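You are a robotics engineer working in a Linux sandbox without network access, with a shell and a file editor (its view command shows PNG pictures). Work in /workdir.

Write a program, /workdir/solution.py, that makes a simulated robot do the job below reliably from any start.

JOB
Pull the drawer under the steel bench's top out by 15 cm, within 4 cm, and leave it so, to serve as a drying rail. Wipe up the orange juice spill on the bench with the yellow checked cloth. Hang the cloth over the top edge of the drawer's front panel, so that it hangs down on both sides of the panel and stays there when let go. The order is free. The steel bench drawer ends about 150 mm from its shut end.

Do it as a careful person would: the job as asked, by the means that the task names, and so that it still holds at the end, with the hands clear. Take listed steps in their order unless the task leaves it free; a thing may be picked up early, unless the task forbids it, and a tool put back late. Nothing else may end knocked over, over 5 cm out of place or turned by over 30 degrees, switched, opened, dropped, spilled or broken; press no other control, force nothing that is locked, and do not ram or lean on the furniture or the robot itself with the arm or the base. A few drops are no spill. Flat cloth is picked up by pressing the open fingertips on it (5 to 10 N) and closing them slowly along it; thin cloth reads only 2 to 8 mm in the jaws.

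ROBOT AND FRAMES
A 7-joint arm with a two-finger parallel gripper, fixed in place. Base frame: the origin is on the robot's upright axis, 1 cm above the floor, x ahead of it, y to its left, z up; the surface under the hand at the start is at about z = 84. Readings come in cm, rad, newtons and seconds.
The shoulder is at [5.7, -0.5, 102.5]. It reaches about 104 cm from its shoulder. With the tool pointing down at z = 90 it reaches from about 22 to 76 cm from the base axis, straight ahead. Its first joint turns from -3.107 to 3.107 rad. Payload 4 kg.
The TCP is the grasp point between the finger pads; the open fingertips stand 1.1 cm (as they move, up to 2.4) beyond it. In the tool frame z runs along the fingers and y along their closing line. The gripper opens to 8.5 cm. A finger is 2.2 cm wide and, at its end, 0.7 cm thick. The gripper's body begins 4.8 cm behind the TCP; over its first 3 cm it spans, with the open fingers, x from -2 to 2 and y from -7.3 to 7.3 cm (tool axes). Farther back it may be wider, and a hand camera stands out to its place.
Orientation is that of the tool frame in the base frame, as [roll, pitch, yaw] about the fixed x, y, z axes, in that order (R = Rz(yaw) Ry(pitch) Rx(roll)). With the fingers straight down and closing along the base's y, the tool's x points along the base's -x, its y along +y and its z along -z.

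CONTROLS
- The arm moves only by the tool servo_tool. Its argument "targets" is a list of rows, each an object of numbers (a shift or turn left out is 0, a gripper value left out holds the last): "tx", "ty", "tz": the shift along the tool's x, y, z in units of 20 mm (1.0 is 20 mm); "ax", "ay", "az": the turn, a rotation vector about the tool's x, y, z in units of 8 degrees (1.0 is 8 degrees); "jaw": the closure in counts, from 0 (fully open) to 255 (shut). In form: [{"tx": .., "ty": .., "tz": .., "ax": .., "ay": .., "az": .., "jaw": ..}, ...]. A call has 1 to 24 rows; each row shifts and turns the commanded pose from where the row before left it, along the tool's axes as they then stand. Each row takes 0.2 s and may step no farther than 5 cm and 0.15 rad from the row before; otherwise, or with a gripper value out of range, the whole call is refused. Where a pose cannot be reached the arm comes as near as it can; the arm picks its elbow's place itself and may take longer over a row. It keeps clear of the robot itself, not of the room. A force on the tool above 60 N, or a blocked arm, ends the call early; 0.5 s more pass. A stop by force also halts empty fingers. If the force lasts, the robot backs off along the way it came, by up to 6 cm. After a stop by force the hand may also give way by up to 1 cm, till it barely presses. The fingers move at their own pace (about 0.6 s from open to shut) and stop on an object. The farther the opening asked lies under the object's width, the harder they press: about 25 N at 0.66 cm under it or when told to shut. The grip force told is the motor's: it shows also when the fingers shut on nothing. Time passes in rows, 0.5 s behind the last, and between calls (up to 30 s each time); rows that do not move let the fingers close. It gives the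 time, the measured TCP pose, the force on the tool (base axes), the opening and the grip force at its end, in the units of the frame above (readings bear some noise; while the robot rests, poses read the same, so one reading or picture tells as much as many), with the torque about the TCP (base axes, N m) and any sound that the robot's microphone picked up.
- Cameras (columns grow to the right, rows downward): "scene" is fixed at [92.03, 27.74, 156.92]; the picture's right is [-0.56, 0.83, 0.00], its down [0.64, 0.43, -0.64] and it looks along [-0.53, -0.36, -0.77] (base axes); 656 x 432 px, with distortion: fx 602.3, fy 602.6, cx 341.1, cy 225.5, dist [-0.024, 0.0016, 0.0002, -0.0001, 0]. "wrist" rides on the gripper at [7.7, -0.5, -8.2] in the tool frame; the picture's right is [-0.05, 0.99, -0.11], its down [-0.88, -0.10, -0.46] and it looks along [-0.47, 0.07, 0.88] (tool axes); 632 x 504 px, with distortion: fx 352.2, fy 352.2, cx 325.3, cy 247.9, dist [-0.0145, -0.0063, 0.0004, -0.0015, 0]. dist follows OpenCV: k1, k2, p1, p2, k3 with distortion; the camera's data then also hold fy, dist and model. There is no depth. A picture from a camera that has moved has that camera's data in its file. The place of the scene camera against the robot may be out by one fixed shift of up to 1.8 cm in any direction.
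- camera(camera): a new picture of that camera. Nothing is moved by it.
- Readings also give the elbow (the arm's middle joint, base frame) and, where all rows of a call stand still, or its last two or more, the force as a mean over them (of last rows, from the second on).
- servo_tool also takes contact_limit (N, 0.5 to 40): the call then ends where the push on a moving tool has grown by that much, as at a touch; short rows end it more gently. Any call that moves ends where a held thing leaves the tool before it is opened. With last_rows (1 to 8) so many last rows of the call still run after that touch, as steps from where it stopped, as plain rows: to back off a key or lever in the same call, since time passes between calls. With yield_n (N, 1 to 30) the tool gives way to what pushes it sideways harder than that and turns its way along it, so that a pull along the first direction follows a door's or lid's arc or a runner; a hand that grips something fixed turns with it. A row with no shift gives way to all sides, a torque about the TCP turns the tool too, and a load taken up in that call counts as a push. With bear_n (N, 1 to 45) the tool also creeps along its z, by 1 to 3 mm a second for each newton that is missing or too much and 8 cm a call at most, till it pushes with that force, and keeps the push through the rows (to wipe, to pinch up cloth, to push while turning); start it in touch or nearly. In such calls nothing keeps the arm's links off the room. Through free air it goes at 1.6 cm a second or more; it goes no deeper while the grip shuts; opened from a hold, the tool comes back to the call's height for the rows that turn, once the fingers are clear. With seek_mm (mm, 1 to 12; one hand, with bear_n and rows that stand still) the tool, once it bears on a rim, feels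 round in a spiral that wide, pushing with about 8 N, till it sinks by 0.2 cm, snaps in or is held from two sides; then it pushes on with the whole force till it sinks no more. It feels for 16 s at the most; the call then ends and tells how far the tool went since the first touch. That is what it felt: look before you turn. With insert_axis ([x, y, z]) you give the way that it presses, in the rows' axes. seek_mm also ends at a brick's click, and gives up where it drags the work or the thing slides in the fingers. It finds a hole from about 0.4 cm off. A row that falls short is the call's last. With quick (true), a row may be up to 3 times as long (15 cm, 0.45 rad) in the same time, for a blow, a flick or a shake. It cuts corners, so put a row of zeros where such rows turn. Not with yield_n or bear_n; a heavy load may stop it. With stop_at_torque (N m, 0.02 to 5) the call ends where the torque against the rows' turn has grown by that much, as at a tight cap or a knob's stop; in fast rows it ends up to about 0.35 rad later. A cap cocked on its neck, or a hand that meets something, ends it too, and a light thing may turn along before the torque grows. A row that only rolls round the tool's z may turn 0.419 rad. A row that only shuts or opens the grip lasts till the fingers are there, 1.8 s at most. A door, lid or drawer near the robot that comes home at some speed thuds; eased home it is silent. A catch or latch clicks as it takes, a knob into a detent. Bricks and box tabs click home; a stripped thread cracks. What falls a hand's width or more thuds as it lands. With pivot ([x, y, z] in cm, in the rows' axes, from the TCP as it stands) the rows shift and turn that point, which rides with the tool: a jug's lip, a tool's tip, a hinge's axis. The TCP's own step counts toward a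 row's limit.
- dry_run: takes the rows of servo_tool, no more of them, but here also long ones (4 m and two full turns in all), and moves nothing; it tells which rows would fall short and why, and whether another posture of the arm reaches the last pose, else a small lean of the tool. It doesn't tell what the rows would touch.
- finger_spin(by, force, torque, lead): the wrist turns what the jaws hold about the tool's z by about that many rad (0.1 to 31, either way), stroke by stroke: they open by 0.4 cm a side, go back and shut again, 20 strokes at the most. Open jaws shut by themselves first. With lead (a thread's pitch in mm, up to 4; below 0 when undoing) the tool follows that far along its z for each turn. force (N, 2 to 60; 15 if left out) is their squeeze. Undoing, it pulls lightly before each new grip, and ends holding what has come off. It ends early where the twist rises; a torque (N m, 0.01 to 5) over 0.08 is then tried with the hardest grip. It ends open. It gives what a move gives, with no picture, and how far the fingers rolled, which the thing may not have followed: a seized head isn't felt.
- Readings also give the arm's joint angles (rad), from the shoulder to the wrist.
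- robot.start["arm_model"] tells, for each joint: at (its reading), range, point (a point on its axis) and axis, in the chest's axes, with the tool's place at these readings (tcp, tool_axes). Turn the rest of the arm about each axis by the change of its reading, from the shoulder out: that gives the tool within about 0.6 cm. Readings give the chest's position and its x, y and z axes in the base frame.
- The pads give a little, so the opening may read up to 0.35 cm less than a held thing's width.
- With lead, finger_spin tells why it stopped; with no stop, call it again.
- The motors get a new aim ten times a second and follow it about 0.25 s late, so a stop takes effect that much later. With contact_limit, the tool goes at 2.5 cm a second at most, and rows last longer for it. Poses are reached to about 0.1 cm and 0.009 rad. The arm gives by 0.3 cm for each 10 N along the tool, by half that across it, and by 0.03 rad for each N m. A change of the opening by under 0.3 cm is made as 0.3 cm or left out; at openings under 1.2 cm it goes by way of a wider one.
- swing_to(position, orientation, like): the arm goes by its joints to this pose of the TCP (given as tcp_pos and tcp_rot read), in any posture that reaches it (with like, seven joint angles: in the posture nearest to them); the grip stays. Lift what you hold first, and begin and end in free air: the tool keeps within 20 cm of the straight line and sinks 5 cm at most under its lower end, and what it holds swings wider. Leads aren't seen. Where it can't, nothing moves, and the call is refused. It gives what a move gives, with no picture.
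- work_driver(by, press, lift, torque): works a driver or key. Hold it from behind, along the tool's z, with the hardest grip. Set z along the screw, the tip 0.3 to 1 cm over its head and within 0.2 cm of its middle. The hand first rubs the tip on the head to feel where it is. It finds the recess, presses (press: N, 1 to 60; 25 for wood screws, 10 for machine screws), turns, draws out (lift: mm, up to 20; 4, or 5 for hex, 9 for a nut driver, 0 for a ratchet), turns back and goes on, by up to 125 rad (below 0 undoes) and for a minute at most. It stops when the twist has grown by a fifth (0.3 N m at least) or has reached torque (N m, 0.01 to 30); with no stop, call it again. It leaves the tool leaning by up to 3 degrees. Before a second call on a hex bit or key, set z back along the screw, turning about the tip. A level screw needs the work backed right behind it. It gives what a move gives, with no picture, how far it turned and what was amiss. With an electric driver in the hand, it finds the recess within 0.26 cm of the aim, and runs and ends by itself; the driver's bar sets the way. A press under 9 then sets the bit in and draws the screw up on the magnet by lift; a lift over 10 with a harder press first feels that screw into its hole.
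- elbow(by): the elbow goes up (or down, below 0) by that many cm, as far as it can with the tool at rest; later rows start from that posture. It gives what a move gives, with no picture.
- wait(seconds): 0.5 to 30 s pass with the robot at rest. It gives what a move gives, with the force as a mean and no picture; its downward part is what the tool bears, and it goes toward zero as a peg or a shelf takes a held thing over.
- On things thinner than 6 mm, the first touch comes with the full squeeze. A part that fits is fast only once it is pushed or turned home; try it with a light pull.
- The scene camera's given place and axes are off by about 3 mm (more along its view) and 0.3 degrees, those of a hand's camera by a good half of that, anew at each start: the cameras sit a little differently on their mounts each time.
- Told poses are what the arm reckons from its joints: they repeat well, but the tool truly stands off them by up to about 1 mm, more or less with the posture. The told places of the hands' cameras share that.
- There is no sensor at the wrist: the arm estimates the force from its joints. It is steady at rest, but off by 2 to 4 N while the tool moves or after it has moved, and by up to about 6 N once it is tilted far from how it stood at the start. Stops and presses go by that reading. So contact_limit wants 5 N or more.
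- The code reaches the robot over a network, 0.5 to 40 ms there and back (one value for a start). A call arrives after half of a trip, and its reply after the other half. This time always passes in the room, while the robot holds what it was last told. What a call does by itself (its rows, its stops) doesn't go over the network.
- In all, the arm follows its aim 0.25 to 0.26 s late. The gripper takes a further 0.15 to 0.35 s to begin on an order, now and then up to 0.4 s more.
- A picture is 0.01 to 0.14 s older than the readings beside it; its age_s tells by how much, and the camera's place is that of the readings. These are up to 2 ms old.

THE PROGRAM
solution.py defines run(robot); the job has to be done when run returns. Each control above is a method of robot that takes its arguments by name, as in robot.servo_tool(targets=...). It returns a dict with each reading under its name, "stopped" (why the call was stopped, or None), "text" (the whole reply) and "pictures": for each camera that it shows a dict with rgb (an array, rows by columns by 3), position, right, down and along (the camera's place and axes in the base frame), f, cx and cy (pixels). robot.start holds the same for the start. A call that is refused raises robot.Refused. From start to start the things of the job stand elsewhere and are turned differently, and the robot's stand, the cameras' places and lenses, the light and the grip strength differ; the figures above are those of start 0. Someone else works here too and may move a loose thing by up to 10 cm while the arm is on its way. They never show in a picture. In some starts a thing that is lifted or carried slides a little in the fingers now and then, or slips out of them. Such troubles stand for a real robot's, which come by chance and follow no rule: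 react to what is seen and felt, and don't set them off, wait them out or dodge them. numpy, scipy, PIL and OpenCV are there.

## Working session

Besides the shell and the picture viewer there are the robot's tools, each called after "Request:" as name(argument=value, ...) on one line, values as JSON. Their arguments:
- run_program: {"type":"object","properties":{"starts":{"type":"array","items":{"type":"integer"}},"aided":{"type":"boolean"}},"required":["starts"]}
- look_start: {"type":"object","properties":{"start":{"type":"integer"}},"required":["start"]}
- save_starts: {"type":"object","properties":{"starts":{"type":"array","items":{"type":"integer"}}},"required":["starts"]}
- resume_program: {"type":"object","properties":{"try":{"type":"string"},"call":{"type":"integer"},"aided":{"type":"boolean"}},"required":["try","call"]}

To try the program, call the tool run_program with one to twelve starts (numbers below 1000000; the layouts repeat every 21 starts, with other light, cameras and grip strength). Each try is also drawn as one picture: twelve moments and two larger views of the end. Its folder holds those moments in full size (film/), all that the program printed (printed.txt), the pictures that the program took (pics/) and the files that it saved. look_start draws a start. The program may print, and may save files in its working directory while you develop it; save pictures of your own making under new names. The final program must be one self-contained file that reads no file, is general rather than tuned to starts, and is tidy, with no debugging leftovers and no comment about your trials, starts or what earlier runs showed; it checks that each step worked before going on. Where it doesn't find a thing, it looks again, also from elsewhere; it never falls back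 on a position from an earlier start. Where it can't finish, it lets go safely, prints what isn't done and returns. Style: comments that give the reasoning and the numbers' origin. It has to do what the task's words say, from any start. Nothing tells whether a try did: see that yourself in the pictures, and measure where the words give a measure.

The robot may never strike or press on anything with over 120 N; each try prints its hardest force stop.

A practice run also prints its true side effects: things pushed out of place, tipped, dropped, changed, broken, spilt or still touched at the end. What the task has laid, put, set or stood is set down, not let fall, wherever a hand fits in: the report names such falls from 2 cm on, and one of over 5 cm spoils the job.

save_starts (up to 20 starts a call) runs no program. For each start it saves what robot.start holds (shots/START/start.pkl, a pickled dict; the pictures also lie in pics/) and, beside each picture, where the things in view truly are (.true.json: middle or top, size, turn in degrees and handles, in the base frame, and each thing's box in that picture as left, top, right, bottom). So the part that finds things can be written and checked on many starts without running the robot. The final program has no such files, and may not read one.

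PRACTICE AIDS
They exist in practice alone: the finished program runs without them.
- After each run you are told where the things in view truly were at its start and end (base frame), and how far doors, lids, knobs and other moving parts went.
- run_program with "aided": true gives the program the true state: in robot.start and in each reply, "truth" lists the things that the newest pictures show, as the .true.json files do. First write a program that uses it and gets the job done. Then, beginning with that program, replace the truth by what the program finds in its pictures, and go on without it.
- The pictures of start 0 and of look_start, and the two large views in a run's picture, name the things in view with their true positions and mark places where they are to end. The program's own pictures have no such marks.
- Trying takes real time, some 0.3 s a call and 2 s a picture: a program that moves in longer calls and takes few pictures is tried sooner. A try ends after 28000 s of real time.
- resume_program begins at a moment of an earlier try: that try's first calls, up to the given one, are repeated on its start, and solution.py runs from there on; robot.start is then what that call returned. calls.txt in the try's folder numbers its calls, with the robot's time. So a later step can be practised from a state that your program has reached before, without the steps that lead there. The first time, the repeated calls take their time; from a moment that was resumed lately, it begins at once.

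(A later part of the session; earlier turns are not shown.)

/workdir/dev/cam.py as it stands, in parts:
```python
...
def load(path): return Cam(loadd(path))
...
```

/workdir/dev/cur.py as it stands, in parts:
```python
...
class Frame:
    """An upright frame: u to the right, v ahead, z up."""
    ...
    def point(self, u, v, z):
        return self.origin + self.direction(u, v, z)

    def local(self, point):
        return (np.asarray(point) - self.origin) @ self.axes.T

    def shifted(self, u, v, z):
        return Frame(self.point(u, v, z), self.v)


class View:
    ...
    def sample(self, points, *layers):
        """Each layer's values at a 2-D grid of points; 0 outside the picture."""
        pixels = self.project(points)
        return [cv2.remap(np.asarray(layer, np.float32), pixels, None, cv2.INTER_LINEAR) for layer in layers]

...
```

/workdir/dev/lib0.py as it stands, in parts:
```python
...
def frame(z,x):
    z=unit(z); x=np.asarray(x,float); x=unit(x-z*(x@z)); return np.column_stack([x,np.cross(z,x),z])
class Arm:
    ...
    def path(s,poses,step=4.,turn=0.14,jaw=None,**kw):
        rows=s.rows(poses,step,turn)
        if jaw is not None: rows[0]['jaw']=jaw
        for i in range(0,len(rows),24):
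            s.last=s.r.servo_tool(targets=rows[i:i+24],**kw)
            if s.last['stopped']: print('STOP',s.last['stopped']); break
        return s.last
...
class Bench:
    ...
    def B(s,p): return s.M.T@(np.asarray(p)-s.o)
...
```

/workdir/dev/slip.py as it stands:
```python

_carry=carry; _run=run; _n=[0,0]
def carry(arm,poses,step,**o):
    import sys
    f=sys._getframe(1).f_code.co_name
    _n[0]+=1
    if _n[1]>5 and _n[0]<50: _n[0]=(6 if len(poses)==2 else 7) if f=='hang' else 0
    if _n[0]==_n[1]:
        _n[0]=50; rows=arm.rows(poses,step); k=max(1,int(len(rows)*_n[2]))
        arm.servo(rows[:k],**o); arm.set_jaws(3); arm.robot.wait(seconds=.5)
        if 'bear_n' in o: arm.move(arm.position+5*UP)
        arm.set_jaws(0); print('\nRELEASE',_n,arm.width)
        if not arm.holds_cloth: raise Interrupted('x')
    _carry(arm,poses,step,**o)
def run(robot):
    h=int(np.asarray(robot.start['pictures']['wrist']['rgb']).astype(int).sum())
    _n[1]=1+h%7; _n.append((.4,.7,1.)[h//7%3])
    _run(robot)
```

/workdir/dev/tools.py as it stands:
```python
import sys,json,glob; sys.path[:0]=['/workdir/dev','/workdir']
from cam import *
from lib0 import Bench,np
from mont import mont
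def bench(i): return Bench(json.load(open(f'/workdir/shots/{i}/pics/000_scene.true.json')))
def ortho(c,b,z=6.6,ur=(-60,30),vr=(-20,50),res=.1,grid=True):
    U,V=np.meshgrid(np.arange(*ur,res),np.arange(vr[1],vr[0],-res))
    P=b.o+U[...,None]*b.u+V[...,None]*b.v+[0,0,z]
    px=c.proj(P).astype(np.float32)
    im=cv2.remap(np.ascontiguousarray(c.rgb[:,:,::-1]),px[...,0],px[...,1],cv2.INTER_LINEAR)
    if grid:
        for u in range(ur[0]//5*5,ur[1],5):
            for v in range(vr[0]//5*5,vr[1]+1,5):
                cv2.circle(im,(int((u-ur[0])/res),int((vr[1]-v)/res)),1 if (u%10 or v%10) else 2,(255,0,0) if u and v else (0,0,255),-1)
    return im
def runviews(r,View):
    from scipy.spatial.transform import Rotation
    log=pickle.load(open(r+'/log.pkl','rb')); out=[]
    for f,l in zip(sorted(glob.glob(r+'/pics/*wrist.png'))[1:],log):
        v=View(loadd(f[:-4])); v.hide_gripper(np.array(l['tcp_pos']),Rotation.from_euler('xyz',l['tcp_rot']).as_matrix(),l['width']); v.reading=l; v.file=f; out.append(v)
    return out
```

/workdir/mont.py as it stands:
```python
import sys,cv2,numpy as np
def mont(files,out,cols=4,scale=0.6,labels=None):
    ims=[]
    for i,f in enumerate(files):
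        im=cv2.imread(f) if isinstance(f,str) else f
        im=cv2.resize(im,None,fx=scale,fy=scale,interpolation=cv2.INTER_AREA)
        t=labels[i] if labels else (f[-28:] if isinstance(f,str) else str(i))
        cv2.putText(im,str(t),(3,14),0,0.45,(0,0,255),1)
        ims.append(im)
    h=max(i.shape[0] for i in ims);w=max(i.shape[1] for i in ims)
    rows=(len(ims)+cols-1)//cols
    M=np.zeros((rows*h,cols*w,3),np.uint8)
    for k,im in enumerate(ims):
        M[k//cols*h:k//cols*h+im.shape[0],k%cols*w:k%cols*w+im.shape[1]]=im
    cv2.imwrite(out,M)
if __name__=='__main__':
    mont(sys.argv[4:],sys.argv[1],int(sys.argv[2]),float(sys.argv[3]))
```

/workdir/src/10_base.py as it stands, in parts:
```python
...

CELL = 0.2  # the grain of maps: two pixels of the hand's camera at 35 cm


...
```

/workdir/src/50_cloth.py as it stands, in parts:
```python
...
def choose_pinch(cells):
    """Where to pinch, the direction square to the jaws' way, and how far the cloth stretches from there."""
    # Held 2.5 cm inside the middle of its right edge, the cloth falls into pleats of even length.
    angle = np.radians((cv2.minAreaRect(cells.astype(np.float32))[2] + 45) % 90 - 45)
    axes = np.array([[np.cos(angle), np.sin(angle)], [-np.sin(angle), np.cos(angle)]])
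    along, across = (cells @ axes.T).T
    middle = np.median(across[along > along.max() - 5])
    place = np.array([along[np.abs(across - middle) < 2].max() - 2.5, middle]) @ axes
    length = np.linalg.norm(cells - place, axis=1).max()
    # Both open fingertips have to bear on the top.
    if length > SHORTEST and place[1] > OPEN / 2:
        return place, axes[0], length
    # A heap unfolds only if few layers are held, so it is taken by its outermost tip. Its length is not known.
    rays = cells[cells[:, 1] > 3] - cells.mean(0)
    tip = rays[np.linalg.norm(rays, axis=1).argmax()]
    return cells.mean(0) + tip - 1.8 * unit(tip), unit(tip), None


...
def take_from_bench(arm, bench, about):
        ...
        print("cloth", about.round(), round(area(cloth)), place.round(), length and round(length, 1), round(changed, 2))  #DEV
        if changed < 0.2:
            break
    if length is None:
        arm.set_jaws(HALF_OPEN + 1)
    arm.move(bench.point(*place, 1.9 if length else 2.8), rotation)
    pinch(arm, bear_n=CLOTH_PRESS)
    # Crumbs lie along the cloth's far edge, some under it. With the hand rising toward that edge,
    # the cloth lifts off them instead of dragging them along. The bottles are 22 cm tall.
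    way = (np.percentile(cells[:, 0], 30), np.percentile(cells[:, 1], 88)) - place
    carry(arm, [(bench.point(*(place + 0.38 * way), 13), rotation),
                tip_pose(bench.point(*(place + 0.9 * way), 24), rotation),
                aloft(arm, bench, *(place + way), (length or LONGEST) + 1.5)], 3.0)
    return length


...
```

Request:
run_program(starts=[0,15,16,10,9,18,30,33])

```text
start 0: the program crashed; ended at 171 s after 84 calls; force stops 0; side effects: cloth is still touched; picture: runs/027_start0/film.png
truly, at the start (base frame, cm): steel bench drawer middle [81.3, 1.1, 69.9], slid to 0.0 (shut 0.0, open 60.5); cleaning cloth middle [53.3, 15.6, 84.3], its own corners [[29.8, 13.3, 83.8], [55.0, -7.1, 83.8], [75.8, 17.6, 84.3], [50.7, 37.9, 84.6]], 100% lying open; bread crumb middle [58.5, 35.4, 84.4], turned 150.0 degrees; bread crumb middle [57.3, 41.1, 84.4], turned 90.0 degrees; bread crumb middle [64.4, 37.6, 84.3], turned 77.0 degrees; used paper cup middle [84.0, 7.6, 87.0], turned -67.0 degrees; pump bottle of dish soap middle [80.1, 31.1, 90.9], turned -42.0 degrees
truly, at the end (base frame, cm): steel bench drawer middle [71.7, -11.0, 69.9], slid to 15.37 (shut 0.0, open 60.5); cleaning cloth middle [52.1, -8.6, 102.0], its own corners [[48.8, -9.1, 80.5], [57.3, -8.0, 96.7], [57.2, -11.0, 120.7], [53.3, -12.9, 93.6]], 8% lying open
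truly, parts that move: steel bench drawer slides from 0 (shut) to 605 (open) mm: 0 at the start, 0 to 153.7 on the way, 153.7 at the end; cleaning pail handle turns from 93 (shut) to -93 (open) degrees: 93 at the start, 93 to 93 on the way, 93 at the end; pump bottle of dish soap pump slides from 0 (shut) to 13 (open) mm: -0 at the start, -0 to -0 on the way, -0 at the end
[ [-0.5  0.5]] fit 0.42 0.84 0.52 0.9 home [-30.67  14.14   1.25]
out 15.3
cloth [-30.  15.] 991 [-17.  14.] 33.9 0.04

RELEASE [50, 1, 1.0] 0.0
SLIPPED at [-36.  26.  37.]
0.0 fallen None
cloth [-36.  27.] 180 [-28.  25.] None 0.13
0.52 0.49 cloth [-35.  11.] 402 [-17.  12.] 35.1 0.03
PINCH 6.05 stopped in row 9: the held thing left the tool; the commanded pose is now the measured one
PINCH 3.96 stopped in row 8: the held thing left the tool; the commanded pose is now the measured one
0.59 0.52 0.52 0.52 0.52 left 26.6
0.52 0.49 0.52 0.52 left 0.0
Traceback (most recent call last):
  File "solution.py", line 966, in run
    _run(robot)
    ~~~~^^^^^^^
  File "solution.py", line 931, in run
    wipe_and_hang(arm, bench, out, bench.local(cloth)[:2], undone)
    ~~~~~~~~~~~~~^^^^^^^^^^^^^^^^^^^^^^^^^^^^^^^^^^^^^^^^^^^^^^^^^
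  File "solution.py", line 905, in wipe_and_hang
    hang(arm, bench, out, length)
    ~~~~^^^^^^^^^^^^^^^^^^^^^^^^^
  File "solution.py", line 864, in hang
    carry(arm, [aloft(arm, bench, HANG_U, gap + 2, length), aloft(arm, bench, HANG_U, gap, PANEL_TOP + 21 + 2 * more)], 2.5)
                                  ^^^^^^
NameError: name 'HANG_U' is not defined. Did you mean: 'HANG'?

start 15: the program crashed; ended at 297 s after 122 calls; force stops 0; side effects: cloth is still touched; picture: runs/027_start15/film.png
truly, at the start (base frame, cm): steel bench drawer middle [84.3, -13.7, 70.7], slid to 0.0 (shut 0.0, open 60.5); cleaning cloth middle [59.2, 5.4, 85.1], its own corners [[35.7, 7.2, 84.6], [56.9, -17.2, 84.6], [81.7, 3.6, 85.1], [60.4, 27.8, 85.8]], 100% lying open; bread crumb middle [68.0, 21.2, 85.2], turned 129.0 degrees; lid middle [79.8, 23.8, 105.8], turned -103.0 degrees; water bottle middle [79.8, 23.8, 95.5], turned -103.0 degrees
truly, at the end (base frame, cm): steel bench drawer middle [73.1, -23.6, 70.7], slid to 14.9 (shut 0.0, open 60.5); cleaning cloth middle [54.5, -18.1, 105.1], its own corners [[62.3, -18.6, 110.3], [47.5, -16.8, 86.3], [52.9, -16.7, 91.5], [57.0, -18.9, 119.0]], 9% lying open
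truly, parts that move: steel bench drawer slides from 0 (shut) to 605 (open) mm: 0 at the start, 0 to 252.9 on the way, 149 at the end; cleaning pail handle turns from 93 (shut) to -93 (open) degrees: 93 at the start, 93 to 93 on the way, 93 at the end; pump bottle of dish soap pump slides from 0 (shut) to 13 (open) mm: -0 at the start, -0 to -0 on the way, -0 at the end
[ [0.3 0. ]] fit 0.42 0.79 0.51 0.88 home [-31.54  15.02  -0.05]
out 15.2
cloth [-30.  15.] 1000 [-17.  15.] 33.9 0.03
0.84 0.84 0.84 0.84 
RELEASE [50, 5, 1.0] 0.0
SLIPPED at [-13.  -4.  38.]
0.0 fallen [-12.  -8. -17.]
out 25.2
fallen [-11. -18. -17.]
1.4 1.4 fallen None
out 14.8
cloth [-21.  14.] 198 [-25.  22.] None 0.02
0.44 0.44 cloth [-32.  13.] 351 [-19.  16.] 31.8 0.04
1.04 1.04 1.04 1.04 1.0 left 0.0
Traceback (most recent call last):
  File "solution.py", line 966, in run
    _run(robot)
    ~~~~^^^^^^^
  File "solution.py", line 931, in run
    wipe_and_hang(arm, bench, out, bench.local(cloth)[:2], undone)
    ~~~~~~~~~~~~~^^^^^^^^^^^^^^^^^^^^^^^^^^^^^^^^^^^^^^^^^^^^^^^^^
  File "solution.py", line 905, in wipe_and_hang
    hang(arm, bench, out, length)
    ~~~~^^^^^^^^^^^^^^^^^^^^^^^^^
  File "solution.py", line 864, in hang
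    carry(arm, [aloft(arm, bench, HANG_U, gap + 2, length), aloft(arm, bench, HANG_U, gap, PANEL_TOP + 21 + 2 * more)], 2.5)
                                  ^^^^^^
NameError: name 'HANG_U' is not defined. Did you mean: 'HANG'?

start 16: the program crashed; ended at 85 s after 41 calls; force stops 0; side effects: cloth is still touched; picture: runs/027_start16/film.png
truly, at the start (base frame, cm): steel bench drawer middle [63.1, -57.3, 70.3], slid to 0.0 (shut 0.0, open 60.5); cleaning cloth middle [54.1, -27.1, 84.8], its own corners [[36.2, -11.8, 84.3], [39.0, -44.0, 84.3], [71.2, -41.8, 84.8], [68.3, -9.8, 85.0]], 100% lying open
truly, at the end (base frame, cm): steel bench drawer middle [48.2, -58.7, 70.3], slid to 14.95 (shut 0.0, open 60.5); cleaning cloth middle [36.5, -43.7, 106.0], its own corners [[31.2, -40.7, 88.7], [35.7, -48.1, 107.0], [35.5, -49.2, 108.8], [31.4, -45.1, 89.8]], 11% lying open
truly, parts that move: steel bench drawer slides from 0 (shut) to 605 (open) mm: 0 at the start, 0 to 149.5 on the way, 149.5 at the end; cleaning pail handle turns from 93 (shut) to -93 (open) degrees: 93 at the start, 93 to 93 on the way, 93 at the end; pump bottle of dish soap pump slides from 0 (shut) to 13 (open) mm: -0 at the start, -0 to -0 on the way, -0 at the end
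[ [0.3 0. ]] fit 0.44 0.84 0.53 0.83 home [-31.35  13.15   0.45]
out 15.0
cloth [-30.  15.] 1003 [-17.  15.] 33.8 0.02
0.68 0.73 0.73 0.73 0.73 left 0.0
Traceback (most recent call last):
  File "solution.py", line 966, in run
    _run(robot)
    ~~~~^^^^^^^
  File "solution.py", line 931, in run
    wipe_and_hang(arm, bench, out, bench.local(cloth)[:2], undone)
    ~~~~~~~~~~~~~^^^^^^^^^^^^^^^^^^^^^^^^^^^^^^^^^^^^^^^^^^^^^^^^^
  File "solution.py", line 905, in wipe_and_hang
    hang(arm, bench, out, length)
    ~~~~^^^^^^^^^^^^^^^^^^^^^^^^^
  File "solution.py", line 864, in hang
    carry(arm, [aloft(arm, bench, HANG_U, gap + 2, length), aloft(arm, bench, HANG_U, gap, PANEL_TOP + 21 + 2 * more)], 2.5)
                                  ^^^^^^
NameError: name 'HANG_U' is not defined. Did you mean: 'HANG'?

start 10: the program crashed; ended at 87 s after 41 calls; force stops 0; side effects: cloth is still touched; picture: runs/027_start10/film.png
truly, at the start (base frame, cm): steel bench drawer middle [58.6, -61.2, 70.3], slid to 0.0 (shut 0.0, open 60.5); cleaning cloth middle [51.6, -30.5, 84.7], its own corners [[34.7, -14.0, 84.2], [35.4, -46.3, 84.2], [67.7, -46.2, 84.7], [66.9, -14.0, 85.2]], 100% lying open; bread crumb middle [71.3, -24.6, 84.6], turned 22.0 degrees; bread crumb middle [75.3, -16.7, 84.8], turned 62.0 degrees; bread crumb middle [75.8, -24.2, 84.7], turned 21.0 degrees; bread crumb middle [74.5, -30.2, 84.8], turned 73.0 degrees; pump bottle of dish soap pump middle [81.2, -36.1, 100.3], slid to -0.0 (shut 0.0, open 1.3); lid middle [85.6, -25.7, 105.4], turned -109.0 degrees
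truly, at the end (base frame, cm): steel bench drawer middle [44.0, -61.6, 70.3], slid to 14.6 (shut 0.0, open 60.5); cleaning cloth middle [33.3, -46.8, 106.2], its own corners [[35.2, -47.6, 88.6], [32.3, -52.3, 107.1], [32.9, -53.8, 108.7], [32.7, -39.9, 89.8]], 14% lying open
truly, parts that move: steel bench drawer slides from 0 (shut) to 605 (open) mm: 0 at the start, 0 to 146 on the way, 146 at the end; pump bottle of dish soap pump slides from 0 (shut) to 13 (open) mm: -0 at the start, -0 to -0 on the way, -0 at the end; cleaning pail handle turns from 93 (shut) to -93 (open) degrees: 93 at the start, 93 to 93 on the way, 93 at the end
[ [-0.   0.2]] fit 0.41 0.78 0.47 0.87 home [-31.23  16.12   0.45]
out 14.7
cloth [-31.  15.] 1017 [-17.  15.] 33.8 0.02
0.67 0.64 0.64 0.64 0.64 left 0.0
Traceback (most recent call last):
  File "solution.py", line 966, in run
    _run(robot)
    ~~~~^^^^^^^
  File "solution.py", line 931, in run
    wipe_and_hang(arm, bench, out, bench.local(cloth)[:2], undone)
    ~~~~~~~~~~~~~^^^^^^^^^^^^^^^^^^^^^^^^^^^^^^^^^^^^^^^^^^^^^^^^^
  File "solution.py", line 905, in wipe_and_hang
    hang(arm, bench, out, length)
    ~~~~^^^^^^^^^^^^^^^^^^^^^^^^^
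  File "solution.py", line 864, in hang
    carry(arm, [aloft(arm, bench, HANG_U, gap + 2, length), aloft(arm, bench, HANG_U, gap, PANEL_TOP + 21 + 2 * more)], 2.5)
                                  ^^^^^^
NameError: name 'HANG_U' is not defined. Did you mean: 'HANG'?

start 9: the program crashed; ended at 183 s after 85 calls; force stops 0; side effects: cloth is still touched; picture: runs/027_start9/film.png
truly, at the start (base frame, cm): steel bench drawer middle [59.5, -49.9, 71.4], slid to 0.0 (shut 0.0, open 60.5); cleaning cloth middle [53.4, -19.0, 85.9], its own corners [[36.9, -2.1, 85.3], [36.7, -34.4, 85.4], [69.0, -35.2, 85.8], [69.1, -3.0, 86.0]], 100% lying open; bread crumb middle [71.6, -6.4, 85.9], turned 119.0 degrees
truly, at the end (base frame, cm): steel bench drawer middle [44.6, -49.9, 71.4], slid to 14.91 (shut 0.0, open 60.5); cleaning cloth middle [34.8, -33.4, 105.0], its own corners [[29.4, -36.2, 84.9], [35.6, -36.0, 108.0], [35.9, -35.7, 111.4], [39.5, -28.9, 91.2]], 13% lying open
truly, parts that move: steel bench drawer slides from 0 (shut) to 605 (open) mm: 0 at the start, 0 to 149.1 on the way, 149.1 at the end; cleaning pail handle turns from 93 (shut) to -93 (open) degrees: 93 at the start, 93 to 93 on the way, 93 at the end; pump bottle of dish soap pump slides from 0 (shut) to 13 (open) mm: -0 at the start, -0 to -0 on the way, -0 at the end
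[ [ 0.7 -0.2]] fit 0.42 0.88 0.53 0.8 home [-33.51  15.56  -0.95]
out 14.7
cloth [-31.  15.] 991 [-17.  15.] 33.2 0.03
0.79 0.79 
RELEASE [50, 3, 1.0] 0.0
SLIPPED at [9. 8. 7.]
0.0 fallen None
short 2
cloth [4. 3.] 119 [ 7. 11.] None 0.12
0.36 0.36 cloth [-35.  11.] 394 [-21.  12.] 29.7 0.11
0.84 0.84 0.84 0.84 0.84 left 0.0
Traceback (most recent call last):
  File "solution.py", line 966, in run
    _run(robot)
    ~~~~^^^^^^^
  File "solution.py", line 931, in run
    wipe_and_hang(arm, bench, out, bench.local(cloth)[:2], undone)
    ~~~~~~~~~~~~~^^^^^^^^^^^^^^^^^^^^^^^^^^^^^^^^^^^^^^^^^^^^^^^^^
  File "solution.py", line 905, in wipe_and_hang
    hang(arm, bench, out, length)
    ~~~~^^^^^^^^^^^^^^^^^^^^^^^^^
  File "solution.py", line 864, in hang
    carry(arm, [aloft(arm, bench, HANG_U, gap + 2, length), aloft(arm, bench, HANG_U, gap, PANEL_TOP + 21 + 2 * more)], 2.5)
                                  ^^^^^^
NameError: name 'HANG_U' is not defined. Did you mean: 'HANG'?

start 18: the program crashed; ended at 162 s after 80 calls; force stops 0; side effects: paper cup tipped; paper cup was pushed out of place; cloth is still touched; picture: runs/027_start18/film.png
truly, at the start (base frame, cm): steel bench drawer middle [63.5, -55.9, 70.7], slid to 0.0 (shut 0.0, open 60.5); cleaning cloth middle [53.8, -25.9, 85.2], its own corners [[35.5, -11.0, 84.7], [39.1, -43.2, 84.7], [71.2, -40.2, 85.2], [67.5, -8.2, 85.4]], 100% lying open; used paper cup middle [65.5, -49.4, 87.8], turned -130.0 degrees
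truly, at the end (base frame, cm): steel bench drawer middle [48.6, -57.7, 70.7], slid to 14.94 (shut 0.0, open 60.5); cleaning cloth middle [37.3, -42.3, 103.3], its own corners [[32.7, -42.1, 83.9], [36.7, -45.0, 106.2], [39.0, -47.1, 109.2], [39.9, -44.3, 87.9]], 9% lying open
truly, parts that move: steel bench drawer slides from 0 (shut) to 605 (open) mm: 0 at the start, 0 to 149.4 on the way, 149.4 at the end; cleaning pail handle turns from 93 (shut) to -93 (open) degrees: 93 at the start, 93 to 93 on the way, 93 at the end; pump bottle of dish soap pump slides from 0 (shut) to 13 (open) mm: -0 at the start, -0 to -0 on the way, -0 at the end
[ [0.5 0. ]] fit 0.42 0.87 0.51 0.78 home [-32.17  15.7   -0.05]
out 15.1
cloth [-30.  15.] 975 [-17.  15.] 33.5 0.06
0.84 0.81 
RELEASE [50, 3, 0.4] 0.0
SLIPPED at [-4. 16.  8.]
0.0 fallen None
cloth [-8.  7.] 232 [-3. 18.] None 0.04
0.45 0.45 cloth [-35.  15.] 336 [-20.  13.] 29.4 0.03
0.96 0.96 0.96 0.96 0.96 left 0.0
Traceback (most recent call last):
  File "solution.py", line 966, in run
    _run(robot)
    ~~~~^^^^^^^
  File "solution.py", line 931, in run
    wipe_and_hang(arm, bench, out, bench.local(cloth)[:2], undone)
    ~~~~~~~~~~~~~^^^^^^^^^^^^^^^^^^^^^^^^^^^^^^^^^^^^^^^^^^^^^^^^^
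  File "solution.py", line 905, in wipe_and_hang
    hang(arm, bench, out, length)
    ~~~~^^^^^^^^^^^^^^^^^^^^^^^^^
  File "solution.py", line 864, in hang
    carry(arm, [aloft(arm, bench, HANG_U, gap + 2, length), aloft(arm, bench, HANG_U, gap, PANEL_TOP + 21 + 2 * more)], 2.5)
                                  ^^^^^^
NameError: name 'HANG_U' is not defined. Did you mean: 'HANG'?

start 30: the program crashed; ended at 131 s after 64 calls; force stops 0; side effects: cloth is still touched; picture: runs/027_start30/film.png
truly, at the start (base frame, cm): steel bench drawer middle [59.5, -49.9, 71.4], slid to 0.0 (shut 0.0, open 60.5); cleaning cloth middle [53.4, -19.0, 85.9], its own corners [[36.9, -2.1, 85.3], [36.7, -34.4, 85.4], [69.0, -35.2, 85.8], [69.1, -3.0, 86.0]], 100% lying open
truly, at the end (base frame, cm): steel bench drawer middle [44.4, -49.9, 71.4], slid to 15.09 (shut 0.0, open 60.5); cleaning cloth middle [34.9, -33.8, 109.2], its own corners [[29.9, -33.8, 88.0], [37.5, -34.1, 114.8], [36.3, -37.2, 117.7], [35.0, -34.4, 99.1]], 11% lying open
truly, parts that move: steel bench drawer slides from 0 (shut) to 605 (open) mm: 0 at the start, 0 to 150.9 on the way, 150.9 at the end; cleaning pail handle turns from 93 (shut) to -93 (open) degrees: 93 at the start, 93 to 93 on the way, 93 at the end
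[ [ 0.7 -0.2]] fit 0.46 0.82 0.54 0.88 home [-29.45   8.29  -0.95]
out 15.1
cloth [-29.  13.] 892 [-17.  14.] 34.2 0.03

RELEASE [50, 1, 0.4] 0.0
SLIPPED at [-25.  19.  15.]
0.0 fallen None
cloth [-34.  17.] 569 [-21.  24.] 32.5 0.02
1.32 1.28 1.28 1.28 1.28 left 0.0
Traceback (most recent call last):
  File "solution.py", line 966, in run
    _run(robot)
    ~~~~^^^^^^^
  File "solution.py", line 931, in run
    wipe_and_hang(arm, bench, out, bench.local(cloth)[:2], undone)
    ~~~~~~~~~~~~~^^^^^^^^^^^^^^^^^^^^^^^^^^^^^^^^^^^^^^^^^^^^^^^^^
  File "solution.py", line 905, in wipe_and_hang
    hang(arm, bench, out, length)
    ~~~~^^^^^^^^^^^^^^^^^^^^^^^^^
  File "solution.py", line 864, in hang
    carry(arm, [aloft(arm, bench, HANG_U, gap + 2, length), aloft(arm, bench, HANG_U, gap, PANEL_TOP + 21 + 2 * more)], 2.5)
                                  ^^^^^^
NameError: name 'HANG_U' is not defined. Did you mean: 'HANG'?

start 33: the program ran to its end; ended at 98 s after 53 calls; force stops 0; side effects: cloth on the floor; cloth was laid on the spill, not wiped over it; picture: runs/027_start33/film.png
truly, at the start (base frame, cm): steel bench drawer middle [70.3, 6.0, 70.0], slid to 0.0 (shut 0.0, open 60.5); cleaning cloth middle [42.8, 21.4, 84.5], its own corners [[19.3, 19.8, 84.0], [43.8, -1.3, 84.0], [65.3, 22.7, 84.5], [40.9, 43.7, 84.7]], 100% lying open
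truly, at the end (base frame, cm): steel bench drawer middle [60.9, -5.2, 70.0], slid to 14.62 (shut 0.0, open 60.5); used paper cup middle [75.6, 11.9, 87.1], turned -60.0 degrees; used fork middle [89.1, 2.9, 85.3], turned -44.0 degrees
truly, parts that move: steel bench drawer slides from 0 (shut) to 605 (open) mm: 0 at the start, 0 to 146.2 on the way, 146.2 at the end; cleaning pail handle turns from 93 (shut) to -93 (open) degrees: 93 at the start, 93 to 93 on the way, 93 at the end
[ [-0.3  0.2]] fit 0.41 0.88 0.49 0.88 home [-30.87  10.29   0.75]
out 14.7
cloth [-30.  14.] 1018 [-17.  13.] 34.4 0.02
0.65 
RELEASE [50, 2, 0.4] 0.0
SLIPPED at [-22.   1.  38.]
0.0 fallen None
Gave up: the cloth was not found on the bench.
Not done: hanging the cloth over the drawer's front; wiping up the juice
```

```bash
cd /workdir && cat > dev/names.py <<'E'
import sys,dis,builtins,types,runpy,re
p=sys.argv[1]; src=open(p).read(); g=runpy.run_path(p); used=set()
def walk(c):
    for i in dis.get_instructions(c):
        if i.opname=='LOAD_GLOBAL' and i.argval not in g and not hasattr(builtins,i.argval): print('UNDEFINED',i.argval,c.co_name)
    for k in c.co_consts:
        if isinstance(k,types.CodeType): walk(k)
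walk(compile(src,p,'exec'))
for n in list(g)+re.findall(r'def (\w+)',src):
    if not n.startswith('__') and n!='run' and len(re.findall(r'\b'+n+r'\b',src))<2: print('unused',n)
print('longest line',max(map(len,src.splitlines())))
E
python dev/names.py solution.py; ls runs/027_start18/pics | grep png | tr '\n' ' '; python mont.py m1.png 4 0.55 $(ls runs/027_start18/pics/*.png | tail -10 | head -8)
```

```text
UNDEFINED HANG_U hang
UNDEFINED HANG_U hang
UNDEFINED HANG_U by_lip
UNDEFINED HANG_U hangs
UNDEFINED HANG_U hangs
UNDEFINED HANG_U hangs
UNDEFINED HANG_U hangs
UNDEFINED HANG_U hangs
longest line 136
000_scene.png 000_wrist.png 003_wrist.png 005_wrist.png 008_wrist.png 010_wrist.png 012_wrist.png 027_wrist.png 029_wrist.png 032_wrist.png 034_wrist.png 037_wrist.png 040_wrist.png 054_wrist.png 055_scene.png 062_wrist.png 064_wrist.png 067_wrist.png 071_wrist.png 086_wrist.png 090_wrist.png 100_wrist.png 
```

View /workdir/m1.png

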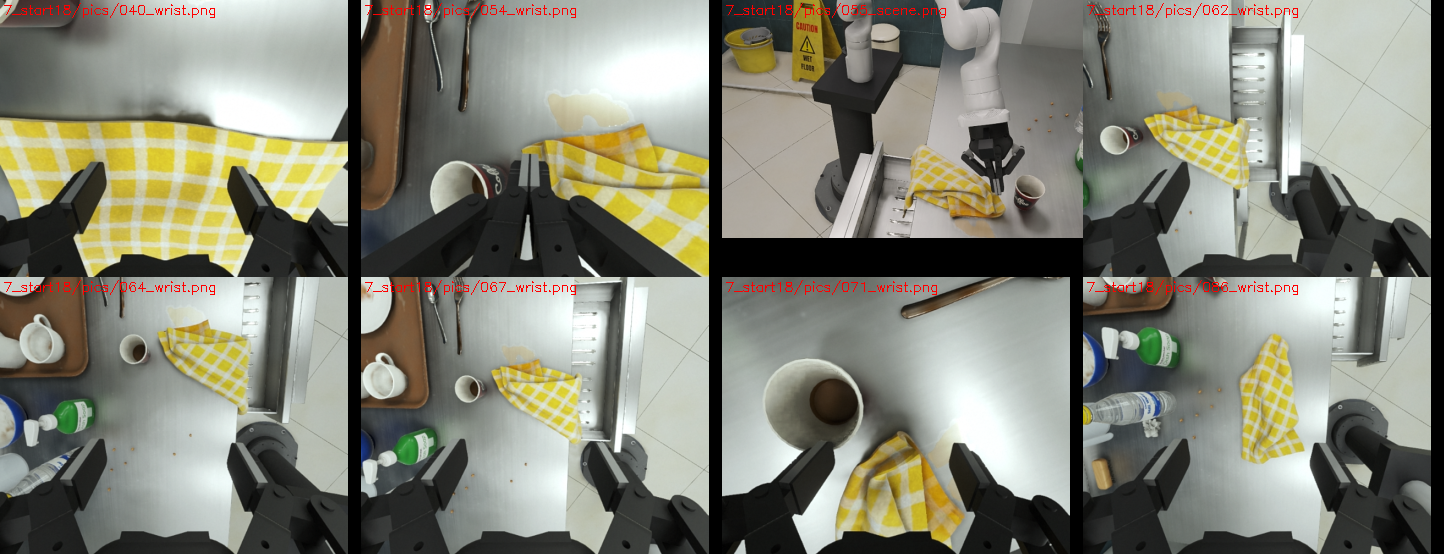

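```bash
cd /workdir && cat > dev/t_cup.py <<'E'
from tools import *
import collections
D=collections.defaultdict(dict)
for i in list(range(20))+list(range(21,41)):
    try: b=bench(i)
    except Exception as e: continue
    for f in glob.glob(f'/workdir/shots/{i}/pics/*.true.json'):
        T=json.load(open(f)); T=T if isinstance(T,list) else T.get('things')
        for t in T:
            m=t.get('middle') or t.get('top')
            if m is None: continue
            d=np.array(m)-b.o; u,v,z=d@b.u,d@b.v-2.5,d[2]-6.6
            if -1<z<12 and v<40 and 'crumb' not in t['name'] and 'cloth' not in t['name']: D[t['name']][i%21]=(round(u,1),round(v,1),t.get('size'))
for k,d in D.items():
    print(k, list(d.values())[0][2]); print('   ',' '.join(f'{i}:({x[0]},{x[1]})' for i,x in sorted(d.items())))
E
python dev/t_cup.py
```

```text
(no output)
```

```bash
cd /workdir && grep -n "class Bench" -A12 dev/lib0.py; python - <<'E'
import sys; sys.path.insert(0,'/workdir/dev')
from tools import *
b=bench(0); print(b.o,b.u,b.v)
print(open('/workdir/shots/0/pics/000_wrist.true.json').read().replace('\n','').replace('  ','')[:1500])
E
```

```text
50:class Bench:
51-    def __init__(s,truth):
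52-        things=truth['things'] if isinstance(truth,dict) else truth
53-        dr=[t for t in things if 'drawer' in t['name']][0]
54-        h=np.array(dr['handles'][0]); c=np.array(dr['centre'])
55-        s.v=unit((c-h)*[1,1,0]); s.u=np.cross(s.v,Z); s.o=h+s.v*dr['now']; s.M=np.column_stack([s.u,s.v,Z])
56-    def P(s,u,v,z): return s.o+s.M@[u,v,z]
57-    def D(s,u,v,z): return s.M@[u,v,z]
58-    def B(s,p): return s.M.T@(np.asarray(p)-s.o)
59-from scipy.optimize import least_squares
60-def rotm(a,t):
61-    K=np.array([[0,-a[2],a[1]],[a[2],0,-a[0]],[-a[1],a[0],0]]); return np.eye(3)+np.sin(t)*K+(1-np.cos(t))*K@K
62-class Kin:
[ 66.9 -17.   77.4] [ 0.78 -0.62  0.  ] [ 0.62  0.78 -0.  ]
{"time_s": 0.0, "things": [{"name": "steel bench drawer", "centre": [81.3, 1.1, 69.9], "handles": [[66.9, -17.0, 77.4]], "moves": "slides", "axis": [-0.62, -0.78, 0.0], "now": 0.0, "shut_open": [0.0, 60.5], "box": [58, 228, 175, 438]}, {"name": "cleaning cloth", "centre": [53.3, 15.6, 84.3], "corners": [[75.8, 17.6, 84.3], [50.7, 37.9, 84.6], [29.8, 13.3, 83.8], [55.0, -7.1, 83.8]], "top_z": 85.0, "own_corners": [[29.8, 13.3, 83.8], [55.0, -7.1, 83.8], [75.8, 17.6, 84.3], [50.7, 37.9, 84.6]], "lies_open": 1.0, "box": [142, -16, 597, 400]}, {"name": "bread crumb", "centre": [58.5, 35.4, 84.4], "size": [1.2, 0.7, 0.7], "yaw": 150.0, "tilt": 0, "foot_top_z": [84.0, 84.7], "box": [548, 264, 557, 273]}, {"name": "bread crumb", "centre": [57.3, 41.1, 84.4], "size": [1.1, 0.8, 0.7], "yaw": 90.0, "tilt": 0, "foot_top_z": [84.0, 84.7], "box": [599, 250, 609, 256]}, {"name": "bread crumb", "centre": [64.4, 37.6, 84.3], "size": [0.8, 0.7, 0.6], "yaw": 77.0, "tilt": 0, "foot_top_z": [84.0, 84.7], "box": [554, 306, 561, 312]}, {"name": "used paper cup", "centre": [84.0, 7.6, 87.0], "size": [5.7, 5.4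, 5.8], "yaw": -67.0, "tilt": 0, "foot_top_z": [84.0, 89.9], "box": [296, 436, 344, 499]}, {"name": "pump bottle of dish soap", "centre": [80.1, 31.1, 90.9], "size": [7.8, 5.0, 13.7], "yaw": -42.0, "tilt": 0, "foot_top_z": [84.0, 97.7], "box": [459, 392, 522, 485]}]}
```

```bash
cd /workdir && sed -i "s/t.get('middle')/t.get('centre')/" dev/t_cup.py && python dev/t_cup.py; cat > dev/t_lay.py <<'E'
from tools import *
import cur
from cur import *
import os,re
seen={}
for r in sorted(glob.glob('/workdir/runs/0[12]*_start*')):
    if os.path.exists(r+'/log.pkl') and len(glob.glob(r+'/pics/*wrist.png'))>14: seen[int(re.search(r'start(\d+)',r)[1])%21]=r
ims=[];lab=[]
for k,r in sorted(seen.items()):
    b=bench(k); vs=runviews(r,View)
    if os.path.exists(r+'/frame.pkl'): B=Frame(*pickle.load(open(r+'/frame.pkl','rb')))
    else: B=Frame(b.o,b.v).shifted(0,2.5,6.6)
    v=min(vs[:12],key=lambda v:np.linalg.norm(B.local(v.position)-[-14,-8,33]))
    g=B.point(np.arange(-22,26,.16)[None],np.arange(42,0,-.16)[:,None],0)
    im=(np.clip(v.sample(g,v.rgb)[0],0,1)*255).astype(np.uint8)[:,:,::-1].copy()
    for u in range(-20,26,5):
        for w in range(0,41,5): cv2.circle(im,(int((u+22)/.16),int((42-w)/.16)),1,(255,0,0) if u and w!=20 else (0,0,255),-1)
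    ims.append(im);lab.append(str(k))
mont(ims,'/workdir/m1.png',5,1,lab)
E
cat src/*.py > dev/cur.py; python dev/t_lay.py
```

```text
used paper cup [5.7, 5.4, 5.8]
    0:(-1.9,27.4) 1:(-5.5,21.7) 12:(0.2,28.6) 14:(-9.4,24.5) 17:(-8.2,28.6) 18:(-6.2,23.3)
pump bottle of dish soap [7.8, 5.0, 13.7]
    1:(-23.0,38.3)
```

View /workdir/m1.png

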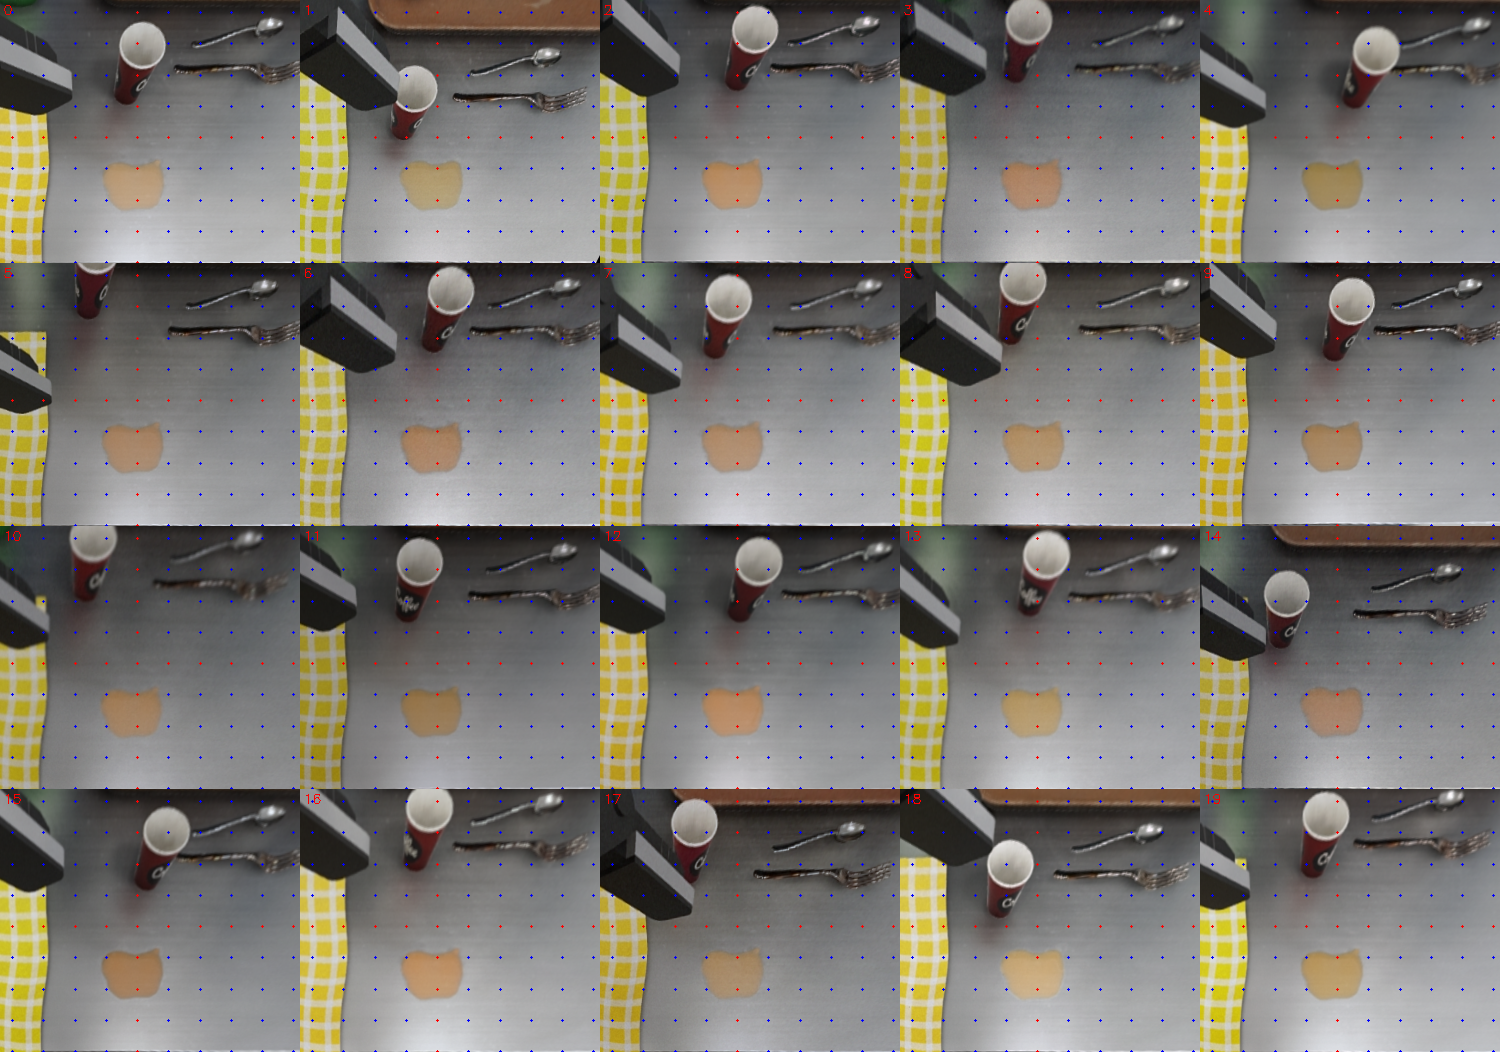

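```bash
cd /workdir && cat > dev/ed.py <<'E'
def edit(p,pairs):
    s=open(p).read()
    for a,b in pairs:
        assert s.count(a)==1,(p,a,s.count(a))
        s=s.replace(a,b)
    open(p,'w').write(s)
E
python - <<'E'
import sys; sys.path.insert(0,'dev')
from ed import edit
edit('src/10_base.py',[('''
CELL = 0.2''','''
HANG_U = -3.0  # where along the panel the cloth goes: near the middle, far from the drawer's sides
CELL = 0.2''')])
edit('src/50_cloth.py',[
('''    # A heap unfolds only if few layers are held, so it is taken by its outermost tip. Its length is not known.
    rays = cells[cells[:, 1] > 3] - cells.mean(0)
''','''    # A heap unfolds only if few layers are held, so it is taken by its outermost tip. Its length is not known.
    # The crockery begins some 20 cm from the edge; a tip near the front keeps the gripper's 7.3 cm off it.
    v = cells[:, 1]
    rays = cells[(v > 3) & (v < max(12, v.mean()))] - cells.mean(0)
'''),
('''    # the cloth lifts off them instead of dragging them along. The bottles are 22 cm tall.
    way = (np.percentile(cells[:, 0], 30), np.percentile(cells[:, 1], 88)) - place
''','''    # a flat cloth lifts off them instead of dragging them along. The bottles behind it are 22 cm tall.
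    way = (np.percentile(cells[:, 0], 30), np.percentile(cells[:, 1], 88 if length else 50)) - place
''')])
E
sh mk3.sh dev/slip.py; python dev/names.py solution.py
```

```text
longest line 136
```

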